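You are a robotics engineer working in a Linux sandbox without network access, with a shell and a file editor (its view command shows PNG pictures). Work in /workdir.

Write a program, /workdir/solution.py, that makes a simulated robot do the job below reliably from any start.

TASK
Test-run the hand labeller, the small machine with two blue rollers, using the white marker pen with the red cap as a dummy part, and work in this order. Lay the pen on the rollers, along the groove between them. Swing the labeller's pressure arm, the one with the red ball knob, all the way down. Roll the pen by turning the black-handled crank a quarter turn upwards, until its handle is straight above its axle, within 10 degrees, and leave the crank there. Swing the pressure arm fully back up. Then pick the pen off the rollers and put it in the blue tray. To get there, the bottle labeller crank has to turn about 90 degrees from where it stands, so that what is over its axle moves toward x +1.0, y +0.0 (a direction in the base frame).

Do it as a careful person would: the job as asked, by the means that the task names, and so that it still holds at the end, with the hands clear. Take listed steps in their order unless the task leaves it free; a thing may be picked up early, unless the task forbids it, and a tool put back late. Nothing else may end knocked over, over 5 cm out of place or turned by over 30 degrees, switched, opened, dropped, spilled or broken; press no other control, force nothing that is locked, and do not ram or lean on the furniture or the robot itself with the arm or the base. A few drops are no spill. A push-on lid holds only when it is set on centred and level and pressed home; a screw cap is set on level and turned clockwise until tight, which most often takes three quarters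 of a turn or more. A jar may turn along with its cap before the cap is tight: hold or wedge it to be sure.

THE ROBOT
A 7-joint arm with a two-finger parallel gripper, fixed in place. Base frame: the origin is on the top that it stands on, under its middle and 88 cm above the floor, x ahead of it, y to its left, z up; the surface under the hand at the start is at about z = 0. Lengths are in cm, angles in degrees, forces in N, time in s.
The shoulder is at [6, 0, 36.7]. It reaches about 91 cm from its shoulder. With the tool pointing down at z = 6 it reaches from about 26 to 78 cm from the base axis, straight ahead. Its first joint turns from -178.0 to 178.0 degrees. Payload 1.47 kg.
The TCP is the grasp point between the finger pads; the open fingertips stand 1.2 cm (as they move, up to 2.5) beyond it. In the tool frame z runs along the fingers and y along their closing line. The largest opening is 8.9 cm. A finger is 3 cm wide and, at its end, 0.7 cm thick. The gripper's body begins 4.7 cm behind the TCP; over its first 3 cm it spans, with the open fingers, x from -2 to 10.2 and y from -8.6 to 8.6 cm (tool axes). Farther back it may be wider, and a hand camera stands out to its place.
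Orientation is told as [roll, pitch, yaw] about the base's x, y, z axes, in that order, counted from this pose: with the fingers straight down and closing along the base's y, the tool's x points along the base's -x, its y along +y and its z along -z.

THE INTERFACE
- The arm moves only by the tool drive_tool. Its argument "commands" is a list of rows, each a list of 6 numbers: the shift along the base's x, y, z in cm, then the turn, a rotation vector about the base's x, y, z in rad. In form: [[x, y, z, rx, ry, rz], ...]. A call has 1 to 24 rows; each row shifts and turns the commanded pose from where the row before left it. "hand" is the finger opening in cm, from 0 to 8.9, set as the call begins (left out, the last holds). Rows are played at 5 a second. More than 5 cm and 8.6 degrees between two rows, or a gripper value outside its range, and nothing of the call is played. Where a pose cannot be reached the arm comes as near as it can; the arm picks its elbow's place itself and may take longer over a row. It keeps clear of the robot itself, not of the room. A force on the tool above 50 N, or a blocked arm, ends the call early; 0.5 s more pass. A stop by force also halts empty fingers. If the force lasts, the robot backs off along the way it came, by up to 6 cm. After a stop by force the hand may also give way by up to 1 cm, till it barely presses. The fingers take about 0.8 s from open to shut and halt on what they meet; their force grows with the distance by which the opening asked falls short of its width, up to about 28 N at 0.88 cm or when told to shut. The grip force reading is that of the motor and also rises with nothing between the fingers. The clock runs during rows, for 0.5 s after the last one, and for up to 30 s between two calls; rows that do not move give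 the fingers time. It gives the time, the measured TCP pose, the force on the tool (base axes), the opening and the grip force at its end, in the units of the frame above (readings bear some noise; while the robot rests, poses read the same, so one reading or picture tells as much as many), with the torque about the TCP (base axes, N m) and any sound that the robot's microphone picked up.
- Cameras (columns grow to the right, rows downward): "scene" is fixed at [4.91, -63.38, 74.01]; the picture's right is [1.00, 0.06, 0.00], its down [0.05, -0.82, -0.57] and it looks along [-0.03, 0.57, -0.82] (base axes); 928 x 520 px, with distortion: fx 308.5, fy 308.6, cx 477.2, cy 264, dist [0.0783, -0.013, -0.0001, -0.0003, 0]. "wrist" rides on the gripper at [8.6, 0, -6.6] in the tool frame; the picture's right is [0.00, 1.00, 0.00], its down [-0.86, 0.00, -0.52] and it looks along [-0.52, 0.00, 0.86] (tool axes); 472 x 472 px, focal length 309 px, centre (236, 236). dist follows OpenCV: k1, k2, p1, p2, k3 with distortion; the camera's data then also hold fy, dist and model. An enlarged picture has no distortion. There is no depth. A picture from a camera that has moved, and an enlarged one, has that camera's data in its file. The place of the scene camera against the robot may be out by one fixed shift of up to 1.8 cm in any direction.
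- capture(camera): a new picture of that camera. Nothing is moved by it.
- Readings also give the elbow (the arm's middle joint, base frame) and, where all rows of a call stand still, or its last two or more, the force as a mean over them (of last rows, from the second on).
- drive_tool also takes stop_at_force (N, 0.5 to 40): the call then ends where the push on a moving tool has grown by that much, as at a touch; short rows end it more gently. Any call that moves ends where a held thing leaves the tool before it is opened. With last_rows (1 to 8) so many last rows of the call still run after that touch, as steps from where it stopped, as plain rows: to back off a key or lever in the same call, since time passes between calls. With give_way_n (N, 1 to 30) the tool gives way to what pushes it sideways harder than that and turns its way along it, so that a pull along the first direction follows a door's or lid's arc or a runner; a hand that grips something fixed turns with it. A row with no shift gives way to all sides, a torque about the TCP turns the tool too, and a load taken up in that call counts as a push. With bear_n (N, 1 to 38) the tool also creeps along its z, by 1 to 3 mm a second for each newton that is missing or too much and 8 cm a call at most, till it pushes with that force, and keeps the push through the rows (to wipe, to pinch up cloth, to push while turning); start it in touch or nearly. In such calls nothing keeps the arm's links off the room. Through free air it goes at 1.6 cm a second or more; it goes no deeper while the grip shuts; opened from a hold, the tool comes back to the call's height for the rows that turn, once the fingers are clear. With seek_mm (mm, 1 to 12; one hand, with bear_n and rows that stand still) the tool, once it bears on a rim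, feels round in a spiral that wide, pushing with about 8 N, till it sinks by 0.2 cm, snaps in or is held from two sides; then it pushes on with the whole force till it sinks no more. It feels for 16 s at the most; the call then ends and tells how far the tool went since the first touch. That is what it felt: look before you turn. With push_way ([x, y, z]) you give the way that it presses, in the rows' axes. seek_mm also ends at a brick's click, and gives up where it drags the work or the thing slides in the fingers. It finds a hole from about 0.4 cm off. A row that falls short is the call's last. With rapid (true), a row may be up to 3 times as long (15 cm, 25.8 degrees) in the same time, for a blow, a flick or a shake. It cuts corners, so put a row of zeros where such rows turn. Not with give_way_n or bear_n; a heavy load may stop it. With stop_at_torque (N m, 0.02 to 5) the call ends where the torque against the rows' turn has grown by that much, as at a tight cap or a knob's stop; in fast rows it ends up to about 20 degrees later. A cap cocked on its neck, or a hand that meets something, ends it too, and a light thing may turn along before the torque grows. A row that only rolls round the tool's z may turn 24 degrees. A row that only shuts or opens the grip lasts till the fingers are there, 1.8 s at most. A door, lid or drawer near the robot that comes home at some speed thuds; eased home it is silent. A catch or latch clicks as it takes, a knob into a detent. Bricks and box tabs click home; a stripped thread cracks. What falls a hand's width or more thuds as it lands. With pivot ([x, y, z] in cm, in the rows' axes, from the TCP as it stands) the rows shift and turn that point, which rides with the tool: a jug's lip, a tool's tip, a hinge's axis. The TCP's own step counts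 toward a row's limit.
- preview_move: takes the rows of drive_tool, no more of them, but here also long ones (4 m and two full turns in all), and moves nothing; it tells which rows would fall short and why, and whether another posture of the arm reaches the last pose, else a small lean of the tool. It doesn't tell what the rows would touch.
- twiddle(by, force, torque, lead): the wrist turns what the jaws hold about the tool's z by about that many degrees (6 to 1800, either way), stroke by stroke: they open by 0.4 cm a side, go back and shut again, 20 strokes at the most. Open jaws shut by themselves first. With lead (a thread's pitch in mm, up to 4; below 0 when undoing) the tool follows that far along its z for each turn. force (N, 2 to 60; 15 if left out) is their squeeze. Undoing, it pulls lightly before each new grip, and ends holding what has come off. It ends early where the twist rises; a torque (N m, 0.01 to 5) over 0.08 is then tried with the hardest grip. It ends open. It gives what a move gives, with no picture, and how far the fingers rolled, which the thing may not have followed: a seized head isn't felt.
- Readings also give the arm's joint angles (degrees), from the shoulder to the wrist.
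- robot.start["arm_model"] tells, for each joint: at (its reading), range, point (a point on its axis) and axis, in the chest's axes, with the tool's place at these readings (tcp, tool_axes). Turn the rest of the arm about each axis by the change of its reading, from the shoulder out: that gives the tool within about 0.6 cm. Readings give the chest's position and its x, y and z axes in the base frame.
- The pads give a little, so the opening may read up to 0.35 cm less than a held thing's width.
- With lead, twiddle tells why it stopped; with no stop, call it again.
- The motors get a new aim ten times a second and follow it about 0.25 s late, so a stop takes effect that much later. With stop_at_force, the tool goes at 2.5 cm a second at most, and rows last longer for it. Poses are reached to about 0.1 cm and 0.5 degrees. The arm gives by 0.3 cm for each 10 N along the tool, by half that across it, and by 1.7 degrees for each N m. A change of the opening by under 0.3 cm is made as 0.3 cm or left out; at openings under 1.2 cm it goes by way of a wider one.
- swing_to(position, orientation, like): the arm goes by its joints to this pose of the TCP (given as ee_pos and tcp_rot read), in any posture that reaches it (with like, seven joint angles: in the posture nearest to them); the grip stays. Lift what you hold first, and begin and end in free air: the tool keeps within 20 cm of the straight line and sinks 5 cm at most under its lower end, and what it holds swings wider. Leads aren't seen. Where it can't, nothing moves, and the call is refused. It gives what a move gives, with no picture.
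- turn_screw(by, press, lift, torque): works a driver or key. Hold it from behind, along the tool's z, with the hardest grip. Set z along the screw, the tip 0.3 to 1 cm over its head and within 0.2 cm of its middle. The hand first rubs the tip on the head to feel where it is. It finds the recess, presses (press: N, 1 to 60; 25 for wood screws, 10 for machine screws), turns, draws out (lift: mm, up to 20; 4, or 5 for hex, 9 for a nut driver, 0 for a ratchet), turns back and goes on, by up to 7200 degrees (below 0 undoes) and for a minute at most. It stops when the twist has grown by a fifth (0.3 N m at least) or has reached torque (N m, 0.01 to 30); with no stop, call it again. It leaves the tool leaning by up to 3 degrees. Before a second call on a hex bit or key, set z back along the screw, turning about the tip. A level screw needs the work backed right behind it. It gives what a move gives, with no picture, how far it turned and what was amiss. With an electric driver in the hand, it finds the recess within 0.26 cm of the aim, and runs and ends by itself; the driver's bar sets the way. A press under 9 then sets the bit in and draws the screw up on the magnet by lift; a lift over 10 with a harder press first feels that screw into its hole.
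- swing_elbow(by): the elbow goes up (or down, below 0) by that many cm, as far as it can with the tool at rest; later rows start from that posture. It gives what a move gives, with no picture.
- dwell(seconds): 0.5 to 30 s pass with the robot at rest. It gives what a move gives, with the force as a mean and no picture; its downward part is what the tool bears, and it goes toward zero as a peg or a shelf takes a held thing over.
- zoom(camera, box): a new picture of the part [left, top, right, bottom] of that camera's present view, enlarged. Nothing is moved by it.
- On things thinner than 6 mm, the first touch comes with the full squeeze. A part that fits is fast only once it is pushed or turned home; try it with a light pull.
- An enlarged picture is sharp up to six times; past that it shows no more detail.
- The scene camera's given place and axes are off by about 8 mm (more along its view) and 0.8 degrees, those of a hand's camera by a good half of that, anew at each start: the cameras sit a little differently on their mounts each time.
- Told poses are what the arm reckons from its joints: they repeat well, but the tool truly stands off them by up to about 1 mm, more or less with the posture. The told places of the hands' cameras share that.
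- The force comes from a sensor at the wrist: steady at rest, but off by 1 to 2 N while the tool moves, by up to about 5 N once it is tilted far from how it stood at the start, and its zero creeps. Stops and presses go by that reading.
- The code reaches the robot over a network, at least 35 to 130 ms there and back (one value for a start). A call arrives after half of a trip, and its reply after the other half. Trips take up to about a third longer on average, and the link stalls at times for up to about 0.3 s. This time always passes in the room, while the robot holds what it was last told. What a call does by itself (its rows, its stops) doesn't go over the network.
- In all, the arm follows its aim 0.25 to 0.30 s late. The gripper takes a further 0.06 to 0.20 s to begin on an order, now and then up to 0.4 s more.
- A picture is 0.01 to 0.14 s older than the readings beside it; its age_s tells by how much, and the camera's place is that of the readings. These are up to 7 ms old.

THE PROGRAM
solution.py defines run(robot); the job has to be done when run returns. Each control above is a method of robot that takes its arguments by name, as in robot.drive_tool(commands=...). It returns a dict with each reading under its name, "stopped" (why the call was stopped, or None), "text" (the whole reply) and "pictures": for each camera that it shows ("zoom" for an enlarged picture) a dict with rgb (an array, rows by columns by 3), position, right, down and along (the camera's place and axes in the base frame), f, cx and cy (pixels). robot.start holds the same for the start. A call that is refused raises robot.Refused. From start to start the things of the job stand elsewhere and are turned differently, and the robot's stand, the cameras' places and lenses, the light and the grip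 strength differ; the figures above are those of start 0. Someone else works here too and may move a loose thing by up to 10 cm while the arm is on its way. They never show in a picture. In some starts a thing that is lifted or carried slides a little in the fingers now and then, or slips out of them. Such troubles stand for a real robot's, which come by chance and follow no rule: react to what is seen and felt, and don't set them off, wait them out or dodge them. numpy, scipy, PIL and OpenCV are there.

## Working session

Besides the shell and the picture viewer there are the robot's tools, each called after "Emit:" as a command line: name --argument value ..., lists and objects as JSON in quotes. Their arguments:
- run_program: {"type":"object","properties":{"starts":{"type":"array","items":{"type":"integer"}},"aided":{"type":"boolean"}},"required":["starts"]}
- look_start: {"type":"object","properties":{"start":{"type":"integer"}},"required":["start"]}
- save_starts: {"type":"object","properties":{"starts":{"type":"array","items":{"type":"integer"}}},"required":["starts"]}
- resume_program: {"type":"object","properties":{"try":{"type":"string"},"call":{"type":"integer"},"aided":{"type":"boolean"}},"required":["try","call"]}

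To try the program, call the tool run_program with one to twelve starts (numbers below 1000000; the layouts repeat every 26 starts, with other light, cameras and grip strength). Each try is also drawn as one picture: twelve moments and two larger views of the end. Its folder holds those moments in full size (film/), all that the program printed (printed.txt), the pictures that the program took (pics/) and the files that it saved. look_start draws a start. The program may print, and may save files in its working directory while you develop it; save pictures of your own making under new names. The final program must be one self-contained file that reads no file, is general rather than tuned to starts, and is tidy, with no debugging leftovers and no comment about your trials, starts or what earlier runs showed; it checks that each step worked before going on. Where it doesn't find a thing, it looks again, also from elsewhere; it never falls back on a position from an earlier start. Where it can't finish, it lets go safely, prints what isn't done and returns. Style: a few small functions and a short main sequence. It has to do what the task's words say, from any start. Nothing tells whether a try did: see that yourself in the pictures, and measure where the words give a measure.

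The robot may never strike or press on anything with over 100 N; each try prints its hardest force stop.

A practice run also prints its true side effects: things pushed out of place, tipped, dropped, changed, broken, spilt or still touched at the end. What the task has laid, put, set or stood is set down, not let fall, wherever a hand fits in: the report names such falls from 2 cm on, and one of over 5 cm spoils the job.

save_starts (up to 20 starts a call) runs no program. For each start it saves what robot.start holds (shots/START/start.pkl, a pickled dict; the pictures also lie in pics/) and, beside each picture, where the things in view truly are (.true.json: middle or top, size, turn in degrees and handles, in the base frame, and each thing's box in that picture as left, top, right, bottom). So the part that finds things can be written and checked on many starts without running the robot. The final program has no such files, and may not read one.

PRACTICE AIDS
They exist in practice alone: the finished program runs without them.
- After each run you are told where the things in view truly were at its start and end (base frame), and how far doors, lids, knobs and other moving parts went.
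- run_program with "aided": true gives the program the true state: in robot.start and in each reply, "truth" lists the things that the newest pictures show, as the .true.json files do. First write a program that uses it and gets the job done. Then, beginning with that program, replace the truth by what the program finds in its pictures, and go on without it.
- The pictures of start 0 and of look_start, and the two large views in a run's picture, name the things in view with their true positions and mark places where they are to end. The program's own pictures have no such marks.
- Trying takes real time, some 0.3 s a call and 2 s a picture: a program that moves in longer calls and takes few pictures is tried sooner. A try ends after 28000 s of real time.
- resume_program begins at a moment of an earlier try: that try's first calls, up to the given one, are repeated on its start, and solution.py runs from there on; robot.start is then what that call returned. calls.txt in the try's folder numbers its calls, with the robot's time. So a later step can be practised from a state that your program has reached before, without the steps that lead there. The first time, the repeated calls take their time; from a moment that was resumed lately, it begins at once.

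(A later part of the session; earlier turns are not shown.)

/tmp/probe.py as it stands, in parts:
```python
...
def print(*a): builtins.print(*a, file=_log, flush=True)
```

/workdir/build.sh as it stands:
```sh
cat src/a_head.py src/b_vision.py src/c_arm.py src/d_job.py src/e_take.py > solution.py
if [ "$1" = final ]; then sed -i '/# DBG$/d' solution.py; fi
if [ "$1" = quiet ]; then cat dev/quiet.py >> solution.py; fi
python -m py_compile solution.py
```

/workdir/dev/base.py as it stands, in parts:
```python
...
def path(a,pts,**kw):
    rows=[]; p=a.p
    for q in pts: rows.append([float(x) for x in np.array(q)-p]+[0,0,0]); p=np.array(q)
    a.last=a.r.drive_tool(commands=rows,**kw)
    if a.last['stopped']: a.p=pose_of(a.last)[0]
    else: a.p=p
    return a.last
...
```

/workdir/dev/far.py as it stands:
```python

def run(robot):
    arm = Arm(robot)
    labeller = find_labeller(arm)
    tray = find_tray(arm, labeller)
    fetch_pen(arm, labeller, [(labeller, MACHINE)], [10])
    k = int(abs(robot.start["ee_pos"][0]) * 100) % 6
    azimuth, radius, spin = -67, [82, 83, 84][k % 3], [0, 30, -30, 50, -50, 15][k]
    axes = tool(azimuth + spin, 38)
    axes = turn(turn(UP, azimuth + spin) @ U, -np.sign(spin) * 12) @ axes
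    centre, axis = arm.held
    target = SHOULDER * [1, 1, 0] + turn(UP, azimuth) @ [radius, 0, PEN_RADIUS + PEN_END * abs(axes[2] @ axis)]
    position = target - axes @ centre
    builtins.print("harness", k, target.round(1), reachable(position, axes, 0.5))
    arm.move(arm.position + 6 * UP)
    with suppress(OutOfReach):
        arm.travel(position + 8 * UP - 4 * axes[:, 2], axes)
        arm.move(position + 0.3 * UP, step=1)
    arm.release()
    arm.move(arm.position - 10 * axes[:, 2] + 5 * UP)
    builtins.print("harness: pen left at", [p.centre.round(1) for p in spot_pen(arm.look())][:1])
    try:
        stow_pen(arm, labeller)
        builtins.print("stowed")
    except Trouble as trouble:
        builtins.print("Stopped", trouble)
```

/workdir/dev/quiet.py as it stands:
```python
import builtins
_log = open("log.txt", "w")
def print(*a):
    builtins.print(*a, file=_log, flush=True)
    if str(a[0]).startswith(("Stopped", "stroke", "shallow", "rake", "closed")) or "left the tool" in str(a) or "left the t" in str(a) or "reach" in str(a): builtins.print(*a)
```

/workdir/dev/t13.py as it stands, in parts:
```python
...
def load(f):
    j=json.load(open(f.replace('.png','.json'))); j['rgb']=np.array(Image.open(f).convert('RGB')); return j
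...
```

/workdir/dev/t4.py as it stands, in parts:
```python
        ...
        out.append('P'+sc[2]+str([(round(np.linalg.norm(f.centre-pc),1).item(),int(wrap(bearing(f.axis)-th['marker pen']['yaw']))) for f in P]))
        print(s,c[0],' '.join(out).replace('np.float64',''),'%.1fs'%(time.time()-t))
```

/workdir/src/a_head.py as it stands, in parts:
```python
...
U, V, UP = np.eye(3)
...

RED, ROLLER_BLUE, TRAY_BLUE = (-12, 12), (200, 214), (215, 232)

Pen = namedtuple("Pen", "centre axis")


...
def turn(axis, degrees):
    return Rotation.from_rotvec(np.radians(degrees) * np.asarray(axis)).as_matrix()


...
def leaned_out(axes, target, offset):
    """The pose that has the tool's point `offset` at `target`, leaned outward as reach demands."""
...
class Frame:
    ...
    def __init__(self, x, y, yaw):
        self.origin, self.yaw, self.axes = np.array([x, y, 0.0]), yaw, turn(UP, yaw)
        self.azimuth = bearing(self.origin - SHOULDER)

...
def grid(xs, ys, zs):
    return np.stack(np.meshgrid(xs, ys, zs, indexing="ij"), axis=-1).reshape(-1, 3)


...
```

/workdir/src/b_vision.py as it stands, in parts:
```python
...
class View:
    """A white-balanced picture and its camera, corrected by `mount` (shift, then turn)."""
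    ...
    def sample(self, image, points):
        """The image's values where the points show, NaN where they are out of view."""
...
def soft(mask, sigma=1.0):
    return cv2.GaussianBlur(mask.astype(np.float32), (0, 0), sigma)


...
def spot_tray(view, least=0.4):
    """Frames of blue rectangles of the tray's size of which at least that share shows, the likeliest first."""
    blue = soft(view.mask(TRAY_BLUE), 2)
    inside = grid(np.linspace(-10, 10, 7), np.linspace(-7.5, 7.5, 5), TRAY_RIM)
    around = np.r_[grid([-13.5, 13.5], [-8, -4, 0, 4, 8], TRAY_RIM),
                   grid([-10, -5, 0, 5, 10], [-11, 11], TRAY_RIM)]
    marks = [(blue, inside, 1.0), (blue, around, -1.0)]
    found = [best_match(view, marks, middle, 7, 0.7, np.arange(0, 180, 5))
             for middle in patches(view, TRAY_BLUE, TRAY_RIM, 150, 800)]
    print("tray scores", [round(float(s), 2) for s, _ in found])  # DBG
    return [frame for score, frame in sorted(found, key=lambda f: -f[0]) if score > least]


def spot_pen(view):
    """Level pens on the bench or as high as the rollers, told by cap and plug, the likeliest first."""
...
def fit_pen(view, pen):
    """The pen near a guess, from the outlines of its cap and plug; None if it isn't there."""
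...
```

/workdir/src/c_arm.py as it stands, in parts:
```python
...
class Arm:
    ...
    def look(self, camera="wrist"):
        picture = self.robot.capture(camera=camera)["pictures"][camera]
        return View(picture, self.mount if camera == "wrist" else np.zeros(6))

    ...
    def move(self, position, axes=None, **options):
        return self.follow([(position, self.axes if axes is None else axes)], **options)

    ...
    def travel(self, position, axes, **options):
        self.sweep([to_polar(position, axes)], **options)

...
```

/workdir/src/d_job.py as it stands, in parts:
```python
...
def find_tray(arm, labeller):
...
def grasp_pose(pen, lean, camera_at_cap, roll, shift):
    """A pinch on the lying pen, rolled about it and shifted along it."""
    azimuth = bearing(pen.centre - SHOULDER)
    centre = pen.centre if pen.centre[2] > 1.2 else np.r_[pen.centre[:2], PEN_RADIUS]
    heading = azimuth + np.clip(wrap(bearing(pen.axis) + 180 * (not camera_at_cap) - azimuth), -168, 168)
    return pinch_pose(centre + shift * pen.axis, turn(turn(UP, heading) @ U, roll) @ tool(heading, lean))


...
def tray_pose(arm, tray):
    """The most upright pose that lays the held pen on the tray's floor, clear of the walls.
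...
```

```bash
cd /workdir && for s in 6 9 15 20 23; do echo "== $s"; awk '/^grasp/{n++} n>=2' runs/080_start$s/log.txt | grep -v "^fit \|^pen scores\|^view\|^elbow" | cut -c1-110 | head -32; done
```

```text
== 6
grasp [-0.02 -0.03  0.05] 1.63 [-0.6 -0.1  0.6]
tray plan 0 -60 0 0 0
tray scores []
tray seen []
tray scores []
tray scores [0.66, 0.7]
   stop: stopped in row 24: the held thing left the to [  6.42 -51.2   40.08] [-0.6  0.  -0.1]
The pen has slipped; fetching it again.
plan [((False, 0, 1.5), 25), ((False, 4, 0), 27)]
grasp [0.02 0.1  0.01] 1.76 [ 0.1  0.3 -0.1]
tray plan 0 -60 0 0 0
tray scores [0.79]
tray seen [array([-1. , -0.7,  0. ])]
in hand [ 0.97 -0.04  2.16] [-0.985 -0.009 -0.17 ]
tray plan 0 -60 0 0 0
   stop: stopped in row 9: the force on the tool chang [  5.   -65.46   3.33] [-0.2  0.2  0.4]
tray touch [-0.05 -0.01  0.2 ] [-0.2  0.2  0.4]
== 9
grasp [-0.01  0.01  0.07] 2.01 [-0.2 -0.6  0.3]
tray plan 0 40 0 0 0
tray scores []
tray seen []
tray scores []
tray scores [0.73, 0.68]
tray scores []
tray scores []
tray scores [0.85, 0.68]
tray scores []
tray scores [0.93]
   stop: stopped in row 15: the held thing left the to [  3.75 -34.93  45.03] [0.4 0.4 0.1]
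The pen has slipped; fetching it again.
   stop: time: 225.9
ee_pos: [6.6, 35.04, 45.06]
tcp_rot: [-0.2, 0.2, 113.8]
ft_force: [0.6, 0.1, -0.1]
wrist_torque: [-0.01, 0.09, 0.01]
finger_gap: 2.67
finger_force: 0.0
joint angles: [-64.3, -101.8, 12.4, 106.6, 69.6, 166.8, 68.4]
out of reach, approached as far as the arm can [ 6.6  35.04 45.06] [ 0.6  0.1 -0.1]
unwind [-64.3, -101.8, 12.4, 106.6, 69.6, 166.8, 68.4]
   stop: time: 226.8
ee_pos: [6.62, 35.34, 45.07]
tcp_rot: [-0.1, 0.1, 113.7]
ft_force: [0.0, 0.0, 0.0]
wrist_torque: [-0.01, -0.01, 0.0]
finger_gap: 2.67
finger_force: 0.0
joint angles: [-64.6, -101.7, 12.4, 106.3, 70.7, 167.0, 69.4]
out of reach, approached as far as the arm ca [ 6.62 35.34 45.07] [0. 0. 0.]
== 15
grasp [-0.03  0.01  0.1 ] 2.01 [ 0.1  0.1 -0.2]
tray plan 0 -50 -4 -1.5 -1.5
tray scores []
tray seen []
tray scores []
tray scores [0.63]
tray scores []
tray scores [0.6, 0.66]
tray scores [0.74]
tray scores [0.93]
tray scores [0.73]
tray scores [0.6, 0.67]
tray scores [0.75]
tray scores [0.41]
tray scores [0.6, 0.66]
tray scores [0.74]
tray scores [0.4]
tray scores [0.6, 0.66]
tray scores [0.76]
tray scores [0.56]
tray scores [0.6, 0.66]
tray scores [0.76]
tray scores []
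tray scores [0.6, 0.66]
tray scores [0.76]
tray scores []
tray scores [0.6, 0.65]
tray scores [0.76]
tray scores []
tray scores [0.6, 0.65]
tray scores [0.75]
tray scores [1.0]
== 20
grasp [0.01 0.06 0.02] 2.01 [-0.2 -0.5  0.1]
tray plan 0 60 0 0 0
tray scores []
tray seen []
tray scores []
tray scores [0.65]
tray scores [0.97]
tray scores [0.73]
tray scores [0.65]
tray scores []
tray scores [0.64]
tray scores [0.73, 0.52]
tray scores [0.72]
tray scores [0.66]
tray scores [0.51]
tray scores [0.65]
tray scores [0.57]
tray scores [0.65]
tray scores []
tray scores [0.66]
tray scores []
tray scores [0.65]
tray scores []
tray scores [0.65]
tray scores [0.9]
tray scores [0.73]
tray scores [0.65]
tray scores [1.0]
tray scores [0.73]
tray scores [0.65]
tray scores [0.71]
tray scores [0.67]
== 23
grasp [-0.03  0.09 -0.  ] 1.99 [-2.7 -0.9  0.3]
tray plan 0 -40 0 0 0
tray scores []
tray seen []
tray scores []
tray scores [0.71]
tray scores []
tray scores [0.99]
tray scores [0.69]
tray scores []
tray scores []
tray scores [1.0, 0.42]
tray scores []
tray scores [0.81, 0.5]
tray scores [0.69]
tray scores []
tray scores [0.5]
tray scores [1.0, 0.41]
tray scores []
tray scores [0.54]
tray scores [1.0, 0.43]
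tray scores []
tray scores []
tray scores [1.0, 0.41]
tray scores []
tray scores []
tray scores [1.0, 0.42]
tray scores []
tray scores []
tray scores [1.0, 0.42]
tray scores []
tray scores [1.0]
```

```bash
cd /workdir && for s in 6 9 15 20 23; do echo "== $s"; grep -n "^plan\|^grasp" runs/080_start$s/log.txt;  ls runs/080_start$s/pics/*.png | xargs -n1 basename | tr '\n' ' ' | sed 's/.png//g; s/_wrist//g' | cut -c1-330; echo; done; cat dev/mos.py
```

```text
== 6
23:plan [((False, 0, 0), 20), ((False, 0, 1.5), 23)]
26:grasp [ 0.03  0.01 -0.  ] 1.68 [ 0.  -0.2  0.5]
49:plan [((False, 24, 3), 98)]
52:grasp [-0.02 -0.03  0.05] 1.63 [-0.6 -0.1  0.6]
64:plan [((False, 0, 1.5), 25), ((False, 4, 0), 27)]
67:grasp [0.02 0.1  0.01] 1.76 [ 0.1  0.3 -0.1]
000_scene 000 001 002_scene 004 005_scene 007 016 019 021 022 023_scene 028 029 031 034 036 048 054 055_scene 058 063 066 067_scene 069 072 074 075_scene 077 078_scene 080 081_scene 083 087 090 092 099 100 101_scene 106 109 113 115 121 122 129 

== 9
20:plan [((False, 0, 0), 20), ((False, 0, 1.5), 23)]
23:grasp [-0.03 -0.07 -0.01] 1.67 [ 0.1  0.1 -0.1]
46:plan [((False, 0, 3), 74), ((False, -4, 3), 78)]
49:grasp [-0.01  0.01  0.07] 2.01 [-0.2 -0.6  0.3]
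000_scene 000 001 010 012 015 016 017_scene 022 023 024_scene 026 030 033 046 052 053_scene 056 061 064 065_scene 067 070 072 073_scene 075 076_scene 078 079_scene 081 085 088 090 096 097 098_scene 101 106 107_scene 110 115 120 121_scene 123 127 129 130_scene 132 133_scene 135 136_scene 138 139_scene 141 142_scene 144 145_scene 

== 15
20:plan [((False, 0, 0), 20), ((False, 0, -1.5), 23)]
23:grasp [-0.03  0.02  0.01] 1.67 [-0.5  0.1 -0.2]
46:plan [((False, 12, 3), 86), ((False, 16, 3), 90)]
49:grasp [-0.03  0.01  0.1 ] 2.01 [ 0.1  0.1 -0.2]
000_scene 000 001 009 012 014 015 016_scene 021 022 023_scene 026 028 031 042 048 049_scene 052 057 060 061_scene 063 066 068 069_scene 071 072_scene 074 075_scene 077 081 084 086 093 094 095_scene 099 100_scene 104 109 112 113_scene 116 120 121_scene 123 127 128_scene 130 135 136_scene 139 144 145_scene 148 153 154_scene 157 16

== 20
21:plan [((False, 0, 0), 20), ((False, 0, 1.5), 23)]
24:grasp [ 0.02  0.   -0.07] 1.67 [-0.1 -0.2  0.2]
43:plan [((False, 0, 1.5), 71), ((False, 0, 3), 74)]
46:grasp [0.01 0.06 0.02] 2.01 [-0.2 -0.5  0.1]
000_scene 000 001 009 012 014 015 016_scene 020 024 025 026_scene 029 032 035 048 054 055_scene 059 060_scene 062 063_scene 065 069 074 077 078_scene 082 084 087 093 094 095_scene 098 102 103_scene 106 108_scene 110 114 115_scene 120 121_scene 123 124_scene 126 127_scene 129 130_scene 132 133_scene 138 140 141_scene 143 145 146_

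== 23
22:plan [((False, 0, 0), 20), ((False, 0, -1.5), 23)]
26:grasp [-0.01 -0.07  0.09] 1.67 [0.3 0.  0.2]
41:plan [((False, -20, 3), 70), ((False, -24, 1.5), 71)]
48:plan [((False, -16, 3), 94), ((False, -24, -1.5), 99)]
55:plan [((False, -24, -1.5), 95), ((False, -20, 3), 100)]
62:plan [((False, -20, 3), 100), ((False, -24, 3), 104)]
69:plan [((False, -16, 3), 120), ((False, -24, -1.5), 125)]
72:grasp [-0.03  0.09 -0.  ] 1.99 [-2.7 -0.9  0.3]
000_scene 000 001 009 012 014 015 017_scene 022 023 024_scene 027 030 036 039 052 058 059_scene 063 070 072 073_scene 077 080 082 086 088 091 093 097 099 102 104 108 110 113 115 119 121 123 126 133 134 135_scene 138 143 146 147_scene 151 152_scene 155 160 163 164_scene 168 169_scene 172 177 178_scene 181 186 187_scene 191 196 19

import sys,glob
from PIL import Image
run=sys.argv[1]; kind=sys.argv[2] if len(sys.argv)>2 else 'wrist'
fs=sorted(glob.glob(f'/workdir/runs/{run}*/pics/*{kind}.png'))
if len(sys.argv)>3: fs=eval('fs['+sys.argv[3]+']')
sz=int(sys.argv[4]) if len(sys.argv)>4 else 360
n=min(len(fs),max(1,1500//sz)); ims=[Image.open(f) for f in fs]
h=int(sz*ims[0].height/ims[0].width)
W=Image.new('RGB',(sz*n,h*((len(fs)+n-1)//n)))
for i,im in enumerate(ims): W.paste(im.resize((sz,h),Image.LANCZOS),((i%n)*sz,(i//n)*h))
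W.save('/workdir/pics/m0.png'); print([f.split('/')[-1][:3] for f in fs])
```

```bash
cd /workdir && python - <<'E'
from PIL import Image, ImageDraw
L=[('6','096'),('6','099'),('6','113'),('9','096'),('9','110'),('15','093'),('15','109'),('15','116'),('20','093'),('20','098'),('23','133'),('23','143')]
im=Image.new('RGB',(360*4,360*3))
import os
for i,(s,n) in enumerate(L):
    f=f'runs/080_start{s}/pics/{n}_wrist.png'
    if not os.path.exists(f): continue
    a=Image.open(f).convert('RGB').resize((360,360)); ImageDraw.Draw(a).text((4,4),s+' '+n,fill=(255,255,0)); im.paste(a,(360*(i%4),360*(i//4)))
im.save('dev/m/f080.png')
E
```

```text
(no output)
```

View /workdir/dev/m/f080.png

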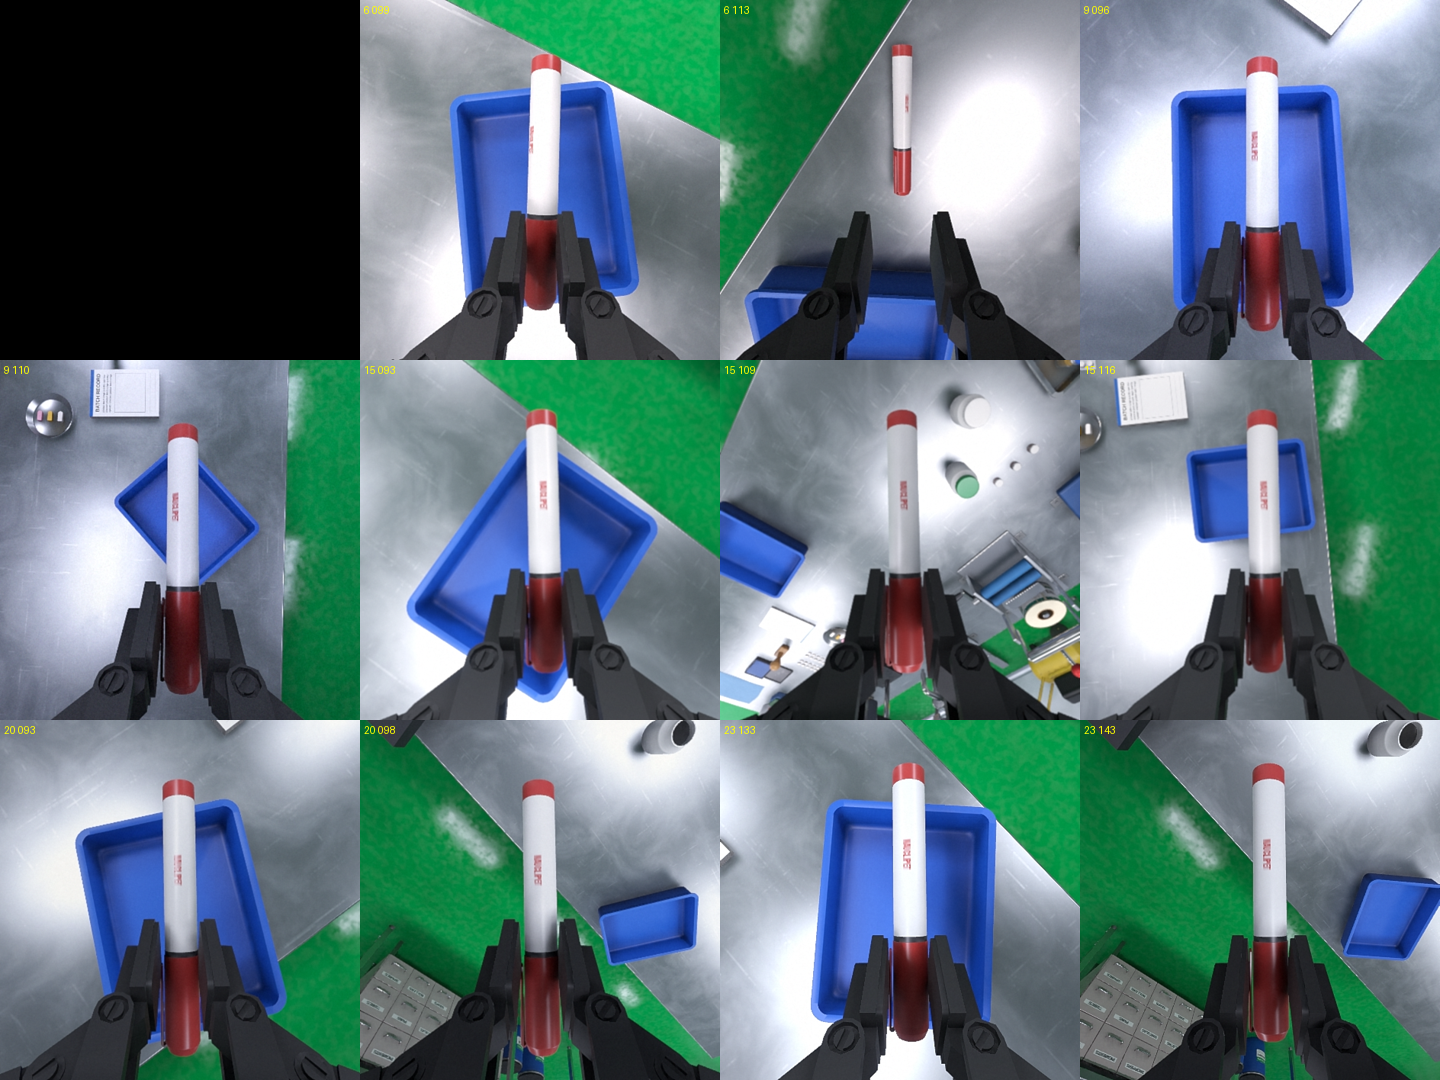

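```bash
cd /workdir && sed -n 36,74p runs/080_start23/log.txt | cut -c1-130; python - <<'E'
from PIL import Image, ImageDraw
import os
L=['073_scene','077_wrist','080_wrist','082_wrist','086_wrist','088_wrist','091_wrist','093_wrist']
im=Image.new('RGB',(360*4,360*2))
for i,n in enumerate(L):
    a=Image.open(f'runs/080_start23/pics/{n}.png').convert('RGB').resize((360,360)); ImageDraw.Draw(a).text((4,4),n,fill=(255,255,0)); im.paste(a,(360*(i%4),360*(i//4)))
im.save('dev/m/f080b.png')
E
grep -n "patches(\|spot_tray(" src/*.py
```

```text
tray [  3.5 -74.4   0. ] 45
pen scores []
pen scores [(1.45, 0.8700000000000002), (1.0, 0.87), (1.01, 7.900000000000002)]
pen scores [(1.5, 0.8700000000000002)]
fit [ 38.3 -75.8   1.1] 0.91
plan [((False, -20, 3), 70), ((False, -24, 1.5), 71)]
fit [ 38.4 -75.6   1.2] 0.96
fit [ 38.4 -75.7   0.8] 0.79
   stop: stopped in row 9: the force on the tool chang [ 35.12 -74.13   3.39] [-2.2 -0.2  0.5]
pen scores [(1.5, 0.8700000000000002)]
pen scores [(1.5, 0.8700000000000002)]
fit [ 38.4 -75.7   1. ] 0.96
plan [((False, -16, 3), 94), ((False, -24, -1.5), 99)]
fit [ 38.3 -75.6   1.1] 0.73
fit [ 38.4 -75.7   1. ] 0.62
   stop: stopped in row 8: the force on the tool chang [ 34.63 -73.97   3.35] [-2.3 -0.9  0.3]
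pen scores [(1.5, 0.8700000000000002)]
pen scores [(1.5, 0.8700000000000002)]
fit [ 38.3 -75.7   1.1] 0.94
plan [((False, -24, -1.5), 95), ((False, -20, 3), 100)]
fit [ 38.4 -75.6   1.3] 0.81
fit [ 38.4 -75.8   0.8] 0.72
   stop: stopped in row 8: the force on the tool chang [ 38.94 -74.64   3.5 ] [-2.  -0.6  1. ]
pen scores [(1.5, 0.8700000000000002)]
pen scores [(1.5, 0.8699999999999997)]
fit [ 38.4 -75.7   1.1] 0.95
plan [((False, -20, 3), 100), ((False, -24, 3), 104)]
fit [ 38.4 -75.5   1.3] 0.82
fit [ 38.4 -75.8   0.8] 0.77
   stop: stopped in row 9: the force on the tool chang [ 35.11 -74.11   3.4 ] [-1.4 -0.2  0.5]
pen scores [(1.5, 0.8700000000000002)]
pen scores [(1.5, 0.8700000000000002)]
fit [ 38.4 -75.7   1.2] 0.94
plan [((False, -16, 3), 120), ((False, -24, -1.5), 125)]
fit [ 38.3 -75.6   1.2] 0.74
fit [ 38.4 -75.7   0.9] 0.6
grasp [-0.03  0.09 -0.  ] 1.99 [-2.7 -0.9  0.3]
tray plan 0 -40 0 0 0
tray scores []
src/b_vision.py:55:def patches(view, colour, height, smallest, largest):
src/b_vision.py:100:             for middle in patches(view, ROLLER_BLUE, ROLLER_Z, 25, 260)]
src/b_vision.py:105:def spot_tray(view, least=0.4):
src/b_vision.py:113:             for middle in patches(view, TRAY_BLUE, TRAY_RIM, 150, 800)]
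src/b_vision.py:125:        for middle in patches(view, RED, height, 3, 30):
src/d_job.py:46:        for rough in [tray for tray in spot_tray(view) if in_the_open(labeller, tray.origin)][:1]:
src/d_job.py:48:            for tray in spot_tray(arm.look(), least=0.85):
src/d_job.py:335:        seen = [t for t in spot_tray(arm.look()) if np.linalg.norm(t.origin - tray.origin) < 16]
```

View /workdir/dev/m/f080b.png

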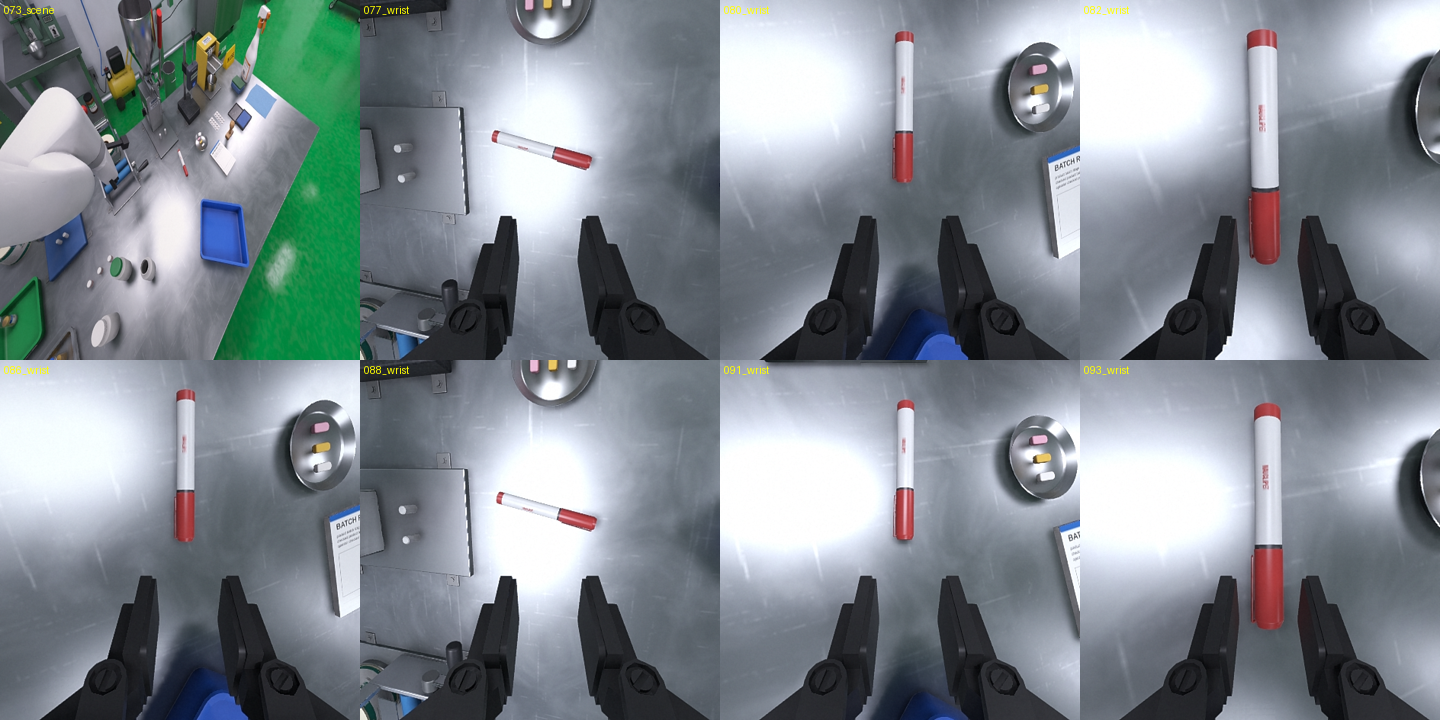

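```bash
cd /workdir && python - <<'E'
import numpy as np, solution as S
ax=S.turn(S.UP,-165)@S.U
import json
from PIL import Image
j=json.load(open('runs/080_start23/pics/082_wrist.json')); j['rgb']=np.array(Image.open('runs/080_start23/pics/082_wrist.png').convert('RGB'))
p=S.spot_pen(S.View(j))[0]; p=S.fit_pen(S.View(j),p); print(p)
for g,got in (((22,False,-20,3),[35.12,-74.13,3.39]),((22,False,-16,3),[34.63,-73.97,3.35]),((22,False,-24,-1.5),[38.94,-74.64,3.5])):
    for lean in (22,34):
        pos,a=S.grasp_pose(S.Pen(np.array([38.4,-75.7,0.8]),p.axis),lean,*g[1:]); print(lean,g[1:],(np.array(got)-pos).round(2))
E
sed -n 1,30p src/b_vision.py; sed -n 52,68p src/b_vision.py; sed -n 17,23p src/c_arm.py; sed -n 136,142p src/d_job.py; sed -n 170,194p src/d_job.py; sed -n 328,356p src/d_job.py
```

```text
Pen(centre=array([ 38.31808405, -75.9269604 ,   1.86149727]), axis=array([-0.9747497 ,  0.2229117 ,  0.01316817]))
22 (False, -20, 3) [-0.02 -0.06  0.11]
34 (False, -20, 3) [ 0.56 -0.2   0.08]
22 (False, -16, 3) [-0.47  0.28  0.08]
34 (False, -16, 3) [0.12 0.14 0.04]
22 (False, -24, -1.5) [-0.63  0.25  0.3 ]
34 (False, -24, -1.5) [-0.04  0.1   0.26]
# ---------------------------------------------------------------- pictures

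class View:
    """A white-balanced picture and its camera, corrected by `mount` (shift, then turn)."""

    def __init__(self, picture, mount=np.zeros(6)):
        self.told = np.array(picture["position"]), np.stack(
            [picture["right"], picture["down"], picture["along"]], axis=1)
        self.focal, self.middle = picture["f"], np.array([picture["cx"], picture["cy"]]) - 0.5
        self.lens = picture.get("dist", np.zeros(2))[:2]
        self.remount(mount)
        rgb = cv2.GaussianBlur(picture["rgb"].astype(np.float32) / 255, (0, 0), 0.6)
        high, low = rgb.max(axis=2), rgb.min(axis=2)
        grey = rgb[(high - low < 0.3 * high) & (high > 0.2) & (high < 0.96)]
        if len(grey) > 500:
            rgb /= np.median(grey / grey.mean(axis=1, keepdims=True), axis=0)
        self.hue, self.saturation, self.value = cv2.split(cv2.cvtColor(rgb, cv2.COLOR_RGB2HSV))

    def remount(self, mount):
        position, axes = self.told
        self.position = position + axes @ mount[:3]
        self.axes = axes @ Rotation.from_rotvec(mount[3:], degrees=True).as_matrix()

    def mask(self, colour):
        hue_fits = (self.hue - colour[0]) % 360 < colour[1] - colour[0]
        return (hue_fits & (self.saturation > 0.33) & (self.value > 0.1)).astype(np.uint8)

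    def rays(self, pixels):
        flat = (pixels - self.middle) / self.focal
        return unit(np.c_[flat, np.ones(len(flat))] @ self.axes.T)
        return pixels[inside & (away < radius)]


def patches(view, colour, height, smallest, largest):
    """Middles of the patches of that colour and area (cm2) on a level plane round the robot."""
    cell, line = 0.4, np.arange(-100, 100, 0.4)
    plane = view.sample(view.mask(colour), grid(line + SHOULDER[0], line, height)) > 0
    plane = cv2.morphologyEx(plane.reshape(len(line), -1).astype(np.uint8), cv2.MORPH_CLOSE,
                             np.ones((5, 5), np.uint8))
    _, _, stats, middles = cv2.connectedComponentsWithStats(plane)
    return [middle[::-1] * cell + line[0] + SHOULDER[:2]
            for area, middle in zip(stats[1:, cv2.CC_STAT_AREA] * cell ** 2, middles[1:])
            if smallest < area < largest]


def best_match(view, marks, around, span, step, yaws):
    """The score and frame at which the marks (image, points, weight) agree best with the view."""

    def look(self, camera="wrist"):
        picture = self.robot.capture(camera=camera)["pictures"][camera]
        return View(picture, self.mount if camera == "wrist" else np.zeros(6))

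    def corner(self, across=0.0):
        """Where the pads' lowest corner is, `across` along the closing line."""

def back_out(arm, labeller, height):
    """Leave the rollers to the front, then rise."""
    front = arm.position - labeller.axes[:, 0] * max(0, labeller.local(arm.position)[0] + 8)
    arm.follow([(front, arm.axes), (np.r_[front[:2], height], arm.axes)], step=2.5)



def pick_up(arm, labeller, pen, grasp):
    """Come down on the pen, looking again on the way; pinch and lift it unless it has gone or the hand touches."""
    position, axes = grasp_pose(pen, *grasp)
    above = position - 13 * axes[:, 2]
    arm.sweep([to_polar(above + 3 * UP, axes), to_polar(above, axes)], hand=3)
    for back in (3, 0):
        seen = fit_pen(arm.look(), pen)
        if seen is None or np.linalg.norm(seen.centre - pen.centre) > 2 or seen.axis @ pen.axis < 0.95:
            break
        position, axes = grasp_pose(seen, *grasp)
        if not arm.move(position - back * axes[:, 2], axes, step=0.5, stop_at_force=5):
            break
    else:
        if arm.pinch(seen):
            print("grasp", (arm.position - position).round(2), arm.gap, arm.force)  # DBG
            if labeller.meets(MACHINE, pen_points(seen) + 4 * UP, 1.5):
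                arm.move(arm.position + labeller.axes @ [-7, 0, 0.7], step=1)
            arm.move(arm.position + max(3, 11.5 - pen.centre[2]) * unit(UP - axes[:, 2]), step=2)
            return
        arm.grip(3)
    arm.move(above)


def tips_pose(labeller, u, z, tilt, ahead=0.0):


def set_in_tray(arm, labeller, tray):
    """Carry the pen over, check that the tray still stands there, lower the pen to a touch and let go."""
    for _ in range(6):
        position, axes = tray_pose(arm, tray)
        arm.travel(*leaned_out(axes, position + 16 * UP, np.zeros(3)))
        seen = [t for t in spot_tray(arm.look()) if np.linalg.norm(t.origin - tray.origin) < 16]
        print("tray seen", [(t.origin - tray.origin).round(1) for t in seen])  # DBG
        if seen and np.linalg.norm(seen[0].origin - tray.origin) < 2:
            held_pen(arm)
            position, axes = tray_pose(arm, tray)
            arm.travel(position + 8 * UP, axes)
            arm.move(position + 1.5 * UP, axes, step=2)
            arm.move(position - 1.0 * UP, axes, step=0.25, stop_at_force=3.5)
            print("tray touch", (arm.position - position).round(2), arm.force)  # DBG
            if arm.position[2] < position[2] + 1.4:
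                arm.release()
                arm.move(*leaned_out(axes, position + 16 * UP, np.zeros(3)), step=2)
                return tray
            arm.move(position + 16 * UP, step=2)
        tray = seen[0] if seen else find_tray(arm, labeller)
    raise Trouble("the pen could not be set down in the tray")
```

```bash
cd /workdir && python - <<'E'
from dev.sub import sub
sub('src/b_vision.py',
('''    def __init__(self, picture, mount=np.zeros(6)):
''','''    def __init__(self, picture, mount=np.zeros(6), past_pen=False):
        self.past_pen = past_pen
'''),
('''def patches(view, colour, height, smallest, largest):
    """Middles of the patches of that colour and area (cm2) on a level plane round the robot."""''',
'''def patches(view, mask, height, smallest, largest):
    """Middles of the mask's patches of that area (cm2) on a level plane round the robot."""'''),
('view.sample(view.mask(colour), grid(line','view.sample(mask, grid(line'),
('patches(view, ROLLER_BLUE,','patches(view, view.mask(ROLLER_BLUE),'),
('''    blue = soft(view.mask(TRAY_BLUE), 2)
''','''    mask = view.mask(TRAY_BLUE)
    if view.past_pen:
        mask = cv2.morphologyEx(mask, cv2.MORPH_CLOSE, np.ones((1, HELD_PEN_PIXELS), np.uint8))
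    blue = soft(mask, 2)
'''),
('patches(view, TRAY_BLUE,','patches(view, mask,'),
('patches(view, RED,','patches(view, red,'))
sub('src/a_head.py',
('''RED, ROLLER_BLUE, TRAY_BLUE = (-12, 12), (200, 214), (215, 232)
''','''RED, ROLLER_BLUE, TRAY_BLUE = (-12, 12), (200, 214), (215, 232)
# A held pen hides an upright strip of the wrist picture, at most this wide.
HELD_PEN_PIXELS = 65
'''))
sub('src/c_arm.py',
('''        return View(picture, self.mount if camera == "wrist" else np.zeros(6))''',
 '''        return View(picture, self.mount, past_pen=self.held is not None) if camera == "wrist" else View(picture)'''))
sub('src/d_job.py',
('(np.r_[front[:2], height], arm.axes)]','(np.r_[front[:2], max(front[2], height)], arm.axes)]'),
('pinch and lift it unless it has gone or the hand touches."""','pinch and lift it unless it has gone or the hand is held up."""'),
('''        if not arm.move(position - back * axes[:, 2], axes, step=0.5, stop_at_force=5):
            break
''','''        goal = position - back * axes[:, 2]
        if not arm.move(goal, axes, step=0.5, stop_at_force=5) and np.linalg.norm(arm.position - goal) > 0.4:
            break
'''),
('''def set_in_tray(arm, labeller, tray):
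    """Carry the pen over, check that the tray still stands there, lower the pen to a touch and let go."""
    for _ in range(6):
        position, axes = tray_pose(arm, tray)
        arm.travel(*leaned_out(axes, position + 16 * UP, np.zeros(3)))
        seen = [t for t in spot_tray(arm.look()) if np.linalg.norm(t.origin - tray.origin) < 16]
        print("tray seen", [(t.origin - tray.origin).round(1) for t in seen])  # DBG
        if seen and np.linalg.norm(seen[0].origin - tray.origin) < 2:
''','''def carry_to_tray(arm, labeller, tray):
    """Carry the pen over the tray's last known place; the tray as it now stands."""
    position, axes = tray_pose(arm, tray)
    for height in (16, 26):
        arm.travel(*leaned_out(axes, position + height * UP, np.zeros(3)))
        for camera in ("wrist", "scene"):
            for seen in spot_tray(arm.look(camera)):
                if np.linalg.norm(seen.origin - tray.origin) < 16:
                    print("tray seen", height, camera, (seen.origin - tray.origin).round(1))  # DBG
                    return seen
    return find_tray(arm, labeller)


def set_in_tray(arm, labeller, tray):
    """Carry the pen over, check that the tray still stands there, lower the pen to a touch and let go."""
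    for _ in range(6):
        seen = carry_to_tray(arm, labeller, tray)
        if np.linalg.norm(seen.origin - tray.origin) < 2:
'''),
('        tray = seen[0] if seen else find_tray(arm, labeller)\n','        tray = seen\n'))
E
sh build.sh final; awk 'length>120' solution.py
cat > dev/t15.py <<'E'
import sys,glob,json,os,re; sys.path.insert(0,'.')
import numpy as np, solution as S
from PIL import Image
def view(f,pp):
    j=json.load(open(f[:-4]+'.json')); j['rgb']=np.array(Image.open(f).convert('RGB')); return S.View(j,past_pen=pp)
T={6:(4.2,-66,35),9:(8,-72.6,135),15:(2.6,-76.5,3),20:(-1.2,-75,-23),23:(3.8,-74.2,45)}
for s,n in [(6,'099'),(9,'096'),(9,'110'),(15,'093'),(15,'116'),(20,'093'),(23,'133')]:
    f=f'runs/080_start{s}/pics/{n}_wrist.png'
    print(s,n,[[((t.origin[:2]-T[s][:2]).round(1),(t.yaw-T[s][2]+90)%180-90) for t in S.spot_tray(view(f,pp),l)] for pp,l in ((False,.4),(True,.4),(True,.85))])
for d in sorted(glob.glob('runs/07[89]_*')):
    fs=sorted(glob.glob(d+'/pics/*_wrist.png'))
    if '1009' in d: continue
    f=fs[-3]; a,b=[S.spot_tray(view(f,pp)) for pp in (False,True)]
    print(d[5:],[(t.origin[:2].round(1),t.yaw) for t in a],[(t.origin[:2].round(1),t.yaw) for t in b])
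E
python dev/t15.py | sed 's/np.int64//g; s/array//g; s/np.float64//g'
```

```text
6 099 [[], [(([-0.9, -0.8]), (0))], []]
9 096 [[], [(([-0.7,  0.3]), (0))], []]
9 110 [[(([-0.6,  0.5]), (5))], [(([-0.5,  0.3]), (5))], [(([-0.5,  0.3]), (5))]]
15 093 [[], [(([-0.8, -0.7]), (2))], []]
15 116 [[(([ 0.3, -0. ]), (-3))], [(([-0.2, -0.1]), (-3))], [(([-0.2, -0.1]), (-3))]]
20 093 [[], [(([ 1.4, -0.5]), (-2))], []]
23 133 [[(([-1.6, -0.4]), (0))], [(([-0.6,  0.7]), (0))], [(([-0.6,  0.7]), (0))]]
078_start1000 [(([ -0.5, -77.6]), (30))] [(([ -0.3, -77.3]), (30))]
078_start1001 [(([ 22.3, -58.5]), (100))] [(([ 22.3, -58.9]), (100))]
078_start1003 [(([  2.9, -77. ]), (5))] [(([  2.8, -77.2]), (5))]
078_start1004 [(([28.7, 13.2]), (165))] [(([28.8, 13.2]), (165))]
078_start991 [(([ 24.2, -74.5]), (90))] [(([ 24.2, -74.2]), (90))]
078_start992 [(([ 11. , -64.8]), (5))] [(([ 10.8, -65.4]), (5))]
078_start993 [(([ 24.6, -72.2]), (155))] [(([ 24.4, -71.5]), (160))]
078_start994 [(([  4.2, -67.2]), (35))] [(([  4. , -66.9]), (35))]
078_start995 [(([ 24.1, -62.4]), (155))] [(([ 23.9, -61.7]), (155))]
078_start997 [(([  9.4, -73.4]), (135))] [(([  8.6, -74.7]), (135))]
078_start998 [(([ 22.2, -68.3]), (90))] [(([ 21.7, -69.7]), (85))]
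078_start999 [(([ 22.3, -69.9]), (120))] [(([ 22.1, -70.1]), (120))]
079_start1005 [(([ 19.2, -58.2]), (35))] [(([ 18.9, -57.8]), (35))]
079_start1006 [(([ 13.9, -73.6]), (115))] [(([ 13.2, -73.8]), (115))]
079_start1008 [(([ -1.4, -74.6]), (155))] [(([ -1.8, -75.1]), (155))]
079_start1011 [(([  3.6, -75.4]), (45))] [(([  3.6, -74.7]), (45))]
079_start1013 [(([ 20.8, -67.7]), (25))] [(([ 20.7, -66.7]), (25))]
079_start1014 [(([  6.2, -68.6]), (155))] [(([  5.8, -68.1]), (155))]
079_start1016 [(([85.2, -3.2]), (165))] [(([84.7, -2.8]), (150))]
079_start1022 [(([31., 17.]), (110))] [(([31. , 16.8]), (110))]
079_start1028 [(([ 26.7, -71.9]), (65))] [(([ 26.4, -73.5]), (75))]
079_start1036 [(([ 13.7, -75.5]), (65))] [(([ 14.1, -74.4]), (60))]
079_start1038 [(([ 4.7, 35.2]), (50))] [(([ 5.3, 35.1]), (45))]
```

```bash
cd /workdir && sh build.sh quiet && cat dev/far.py >> solution.py && python -m py_compile solution.py && echo ok
```

```text
ok
```

Emit:
run_program --starts '[9,15,20,23]'

```text
start 9: the program ran to its end; ended at 145 s after 80 calls; force stops 0; side effects: none; picture: runs/081_start9/film.png
truly, at the start (base frame, cm): marker pen middle [30.4, -42.3, 0.9], turned -48.0 degrees; bottle labeller rollers top [57.0, -40.0, 6.7], turned -90.0 degrees; bottle labeller pressure arm middle [64.2, -40.0, 20.6], turned to -0.0 degrees (shut 0.0, open 85.0); bottle labeller crank middle [54.0, -43.8, 6.0], turned to 90.0 degrees (shut 0.0, open 360.0); catch tray middle [8.0, -72.6, 2.5], turned 135.0 degrees; pill bottle middle [20.0, -39.0, 4.9], turned -40.0 degrees
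truly, at the end (base frame, cm): marker pen middle [7.9, -72.6, 1.3], turned 132.0 degrees; bottle labeller rollers top [57.0, -40.0, 6.7], turned -90.0 degrees; bottle labeller pressure arm middle [64.2, -40.0, 20.6], turned to -0.0 degrees (shut 0.0, open 85.0); bottle labeller crank middle [54.0, -43.8, 6.0], turned to 90.0 degrees (shut 0.0, open 360.0); catch tray middle [8.0, -72.6, 2.5], turned 135.0 degrees; pill bottle middle [20.0, -39.0, 4.9], turned -40.0 degrees; record pad middle [22.5, -99.0, 0.5], turned -87.0 degrees
truly, parts that move: bottle labeller pressure arm turns from 0 (shut) to 85 (open) degrees: -0 at the start, -0 to -0 on the way, -0 at the end; bottle labeller crank turns from 0 (shut) to 360 (open) degrees: 90 at the start, 90 to 90 on the way, 90 at the end; vial crimper lever turns from 0 (shut) to 70 (open) degrees: -0 at the start, -0 to -0 on the way, -0 at the end; vial crimper ram slides from 0 (shut) to 45 (open) mm: -0 at the start, -0 to -0 on the way, -0 at the end; bottle labeller idle roller turns from 0 (shut) to 360 (open) degrees: 0 at the start, 0 to 0 on the way, 0 at the end; syrup filler stroke dial turns from 0 (shut) to 180 (open) degrees: 90 at the start, 90 to 90 on the way, 90 at the end; thickness gauge data key slides from 0 (shut) to 3 (open) mm: -0 at the start, -0 to -0 on the way, -0 at the end; thickness gauge plunger slides from 0 (shut) to 50 (open) mm: 49.9 at the start, 49.9 to 49.9 on the way, 49.9 at the end
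harness 5 [ 38.8 -77.3   3.9] True
harness: pen left at [array([ 39. , -78.3,   0.9])]
stowed

start 15: the program ran to its end; ended at 142 s after 84 calls; force stops 0; side effects: none; picture: runs/081_start15/film.png
truly, at the start (base frame, cm): marker pen middle [35.9, -42.8, 0.9], turned 102.0 degrees; bottle labeller rollers top [57.0, -40.0, 6.7], turned -90.0 degrees; bottle labeller pressure arm middle [64.2, -40.0, 20.6], turned to -0.0 degrees (shut 0.0, open 85.0); bottle labeller crank middle [54.0, -43.8, 6.0], turned to 90.0 degrees (shut 0.0, open 360.0); catch tray middle [2.6, -76.5, 2.5], turned 3.0 degrees; vial crimper lever middle [52.8, -17.4, 30.0], turned to -0.0 degrees (shut 0.0, open 70.0); vial crimper ram middle [54.5, -11.0, 16.6], slid to -0.0 (shut 0.0, open 4.5); bottle cap middle [28.0, -30.0, 9.3], turned -61.0 degrees; bottle cap middle [20.0, -21.0, 9.3], turned 155.0 degrees; desiccant canister middle [35.8, -16.5, 1.0], turned -107.0 degrees; desiccant canister middle [36.1, -20.9, 1.0], turned -162.0 degrees; uncrimped vial middle [27.3, -4.8, 3.2], turned -159.0 degrees
truly, at the end (base frame, cm): marker pen middle [2.6, -76.2, 1.2], turned 27.0 degrees; bottle labeller rollers top [57.0, -40.0, 6.7], turned -90.0 degrees; bottle labeller pressure arm middle [64.2, -40.0, 20.6], turned to -0.0 degrees (shut 0.0, open 85.0); bottle labeller crank middle [54.0, -43.8, 6.0], turned to 90.0 degrees (shut 0.0, open 360.0); catch tray middle [2.6, -76.6, 2.5], turned 3.0 degrees; record pad middle [22.5, -99.0, 0.5], turned -87.0 degrees; pill bottle middle [20.0, -39.0, 4.9], turned -40.0 degrees
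truly, parts that move: bottle labeller pressure arm turns from 0 (shut) to 85 (open) degrees: -0 at the start, -0 to -0 on the way, -0 at the end; bottle labeller crank turns from 0 (shut) to 360 (open) degrees: 90 at the start, 90 to 90 on the way, 90 at the end; vial crimper lever turns from 0 (shut) to 70 (open) degrees: -0 at the start, -0 to -0 on the way, -0 at the end; vial crimper ram slides from 0 (shut) to 45 (open) mm: -0 at the start, -0 to -0 on the way, -0 at the end; bottle labeller idle roller turns from 0 (shut) to 360 (open) degrees: 0 at the start, 0 to 0 on the way, 0 at the end; syrup filler stroke dial turns from 0 (shut) to 180 (open) degrees: 90 at the start, 90 to 90 on the way, 90 at the end; thickness gauge plunger slides from 0 (shut) to 50 (open) mm: 49.9 at the start, 49.9 to 49.9 on the way, 49.9 at the end
harness 2 [ 38.8 -77.3   3.9] True
harness: pen left at [array([ 40. , -78.4,   0.9])]
stowed

start 20: the program ran to its end; ended at 149 s after 82 calls; force stops 0; side effects: none; picture: runs/081_start20/film.png
truly, at the start (base frame, cm): marker pen middle [33.5, -43.2, 0.9], turned -26.0 degrees; bottle labeller rollers top [57.0, -40.0, 6.7], turned -90.0 degrees; bottle labeller pressure arm middle [64.2, -40.0, 20.6], turned to -0.0 degrees (shut 0.0, open 85.0); bottle labeller crank middle [54.0, -43.8, 6.0], turned to 90.0 degrees (shut 0.0, open 360.0); vial crimper lever middle [52.8, -17.4, 30.0], turned to -0.0 degrees (shut 0.0, open 70.0); vial crimper ram middle [54.5, -11.0, 16.6], slid to -0.0 (shut 0.0, open 4.5); bottle cap middle [28.0, -30.0, 9.3], turned -61.0 degrees; bottle cap middle [20.0, -21.0, 9.3], turned 155.0 degrees; desiccant canister middle [35.8, -16.5, 1.0], turned -107.0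 degrees
truly, at the end (base frame, cm): marker pen middle [-1.0, -75.0, 1.3], turned 146.0 degrees; bottle labeller rollers top [57.0, -40.0, 6.7], turned -90.0 degrees; bottle labeller pressure arm middle [64.2, -40.0, 20.6], turned to -0.0 degrees (shut 0.0, open 85.0); bottle labeller crank middle [54.0, -43.8, 6.0], turned to 90.0 degrees (shut 0.0, open 360.0); catch tray middle [-1.2, -75.0, 2.5], turned -23.0 degrees; record pad middle [22.5, -99.0, 0.5], turned -87.0 degrees; pill bottle middle [20.0, -39.0, 4.9], turned -40.0 degrees
truly, parts that move: bottle labeller pressure arm turns from 0 (shut) to 85 (open) degrees: -0 at the start, -0 to -0 on the way, -0 at the end; bottle labeller crank turns from 0 (shut) to 360 (open) degrees: 90 at the start, 90 to 90 on the way, 90 at the end; vial crimper lever turns from 0 (shut) to 70 (open) degrees: -0 at the start, -0 to -0 on the way, -0 at the end; vial crimper ram slides from 0 (shut) to 45 (open) mm: -0 at the start, -0 to -0 on the way, -0 at the end; bottle labeller idle roller turns from 0 (shut) to 360 (open) degrees: 0 at the start, 0 to 0 on the way, 0 at the end; syrup filler stroke dial turns from 0 (shut) to 180 (open) degrees: 90 at the start, 90 to 90 on the way, 90 at the end; syrup filler lever turns from 0 (shut) to 60 (open) degrees: -0 at the start, -0 to -0 on the way, -0 at the end
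harness 0 [ 38.  -75.5   4.1] True
harness: pen left at [array([ 38.7, -76.5,   0.9])]
stowed

start 23: the program ran to its end; ended at 138 s after 75 calls; force stops 0; side effects: none; picture: runs/081_start23/film.png
truly, at the start (base frame, cm): marker pen middle [42.4, -46.3, 0.9], turned -102.0 degrees; bottle labeller rollers top [57.0, -40.0, 6.7], turned -90.0 degrees; bottle labeller pressure arm middle [64.2, -40.0, 20.6], turned to -0.0 degrees (shut 0.0, open 85.0); bottle labeller crank middle [54.0, -43.8, 6.0], turned to 90.0 degrees (shut 0.0, open 360.0); catch tray middle [3.8, -74.2, 2.5], turned 45.0 degrees; vial crimper lever middle [52.8, -17.4, 30.0], turned to -0.0 degrees (shut 0.0, open 70.0); vial crimper ram middle [54.5, -11.0, 16.6], slid to -0.0 (shut 0.0, open 4.5); bottle cap middle [28.0, -30.0, 9.3], turned -61.0 degrees; bottle cap middle [20.0, -21.0, 9.3], turned 155.0 degrees
truly, at the end (base frame, cm): marker pen middle [3.7, -74.4, 1.3], turned 49.0 degrees; bottle labeller pressure arm middle [64.2, -40.0, 20.6], turned to -0.0 degrees (shut 0.0, open 85.0); bottle labeller crank middle [54.0, -43.8, 6.0], turned to 90.0 degrees (shut 0.0, open 360.0); catch tray middle [3.8, -74.2, 2.5], turned 45.0 degrees
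truly, parts that move: bottle labeller pressure arm turns from 0 (shut) to 85 (open) degrees: -0 at the start, -0 to -0 on the way, -0 at the end; bottle labeller crank turns from 0 (shut) to 360 (open) degrees: 90 at the start, 90 to 90 on the way, 90 at the end; vial crimper lever turns from 0 (shut) to 70 (open) degrees: -0 at the start, -0 to -0 on the way, -0 at the end; vial crimper ram slides from 0 (shut) to 45 (open) mm: -0 at the start, -0 to -0 on the way, -0 at the end; bottle labeller idle roller turns from 0 (shut) to 360 (open) degrees: 0 at the start, 0 to 0 on the way, 0 at the end; syrup filler stroke dial turns from 0 (shut) to 180 (open) degrees: 90 at the start, 90 to 90 on the way, 90 at the end; thickness gauge data key slides from 0 (shut) to 3 (open) mm: -0 at the start, -0 to -0 on the way, -0 at the end; thickness gauge plunger slides from 0 (shut) to 50 (open) mm: 49.9 at the start, 49.9 to 49.9 on the way, 49.9 at the end
harness 3 [ 38.  -75.5   3.9] True
harness: pen left at [array([ 39.1, -75.6,   0.9])]
stowed
```

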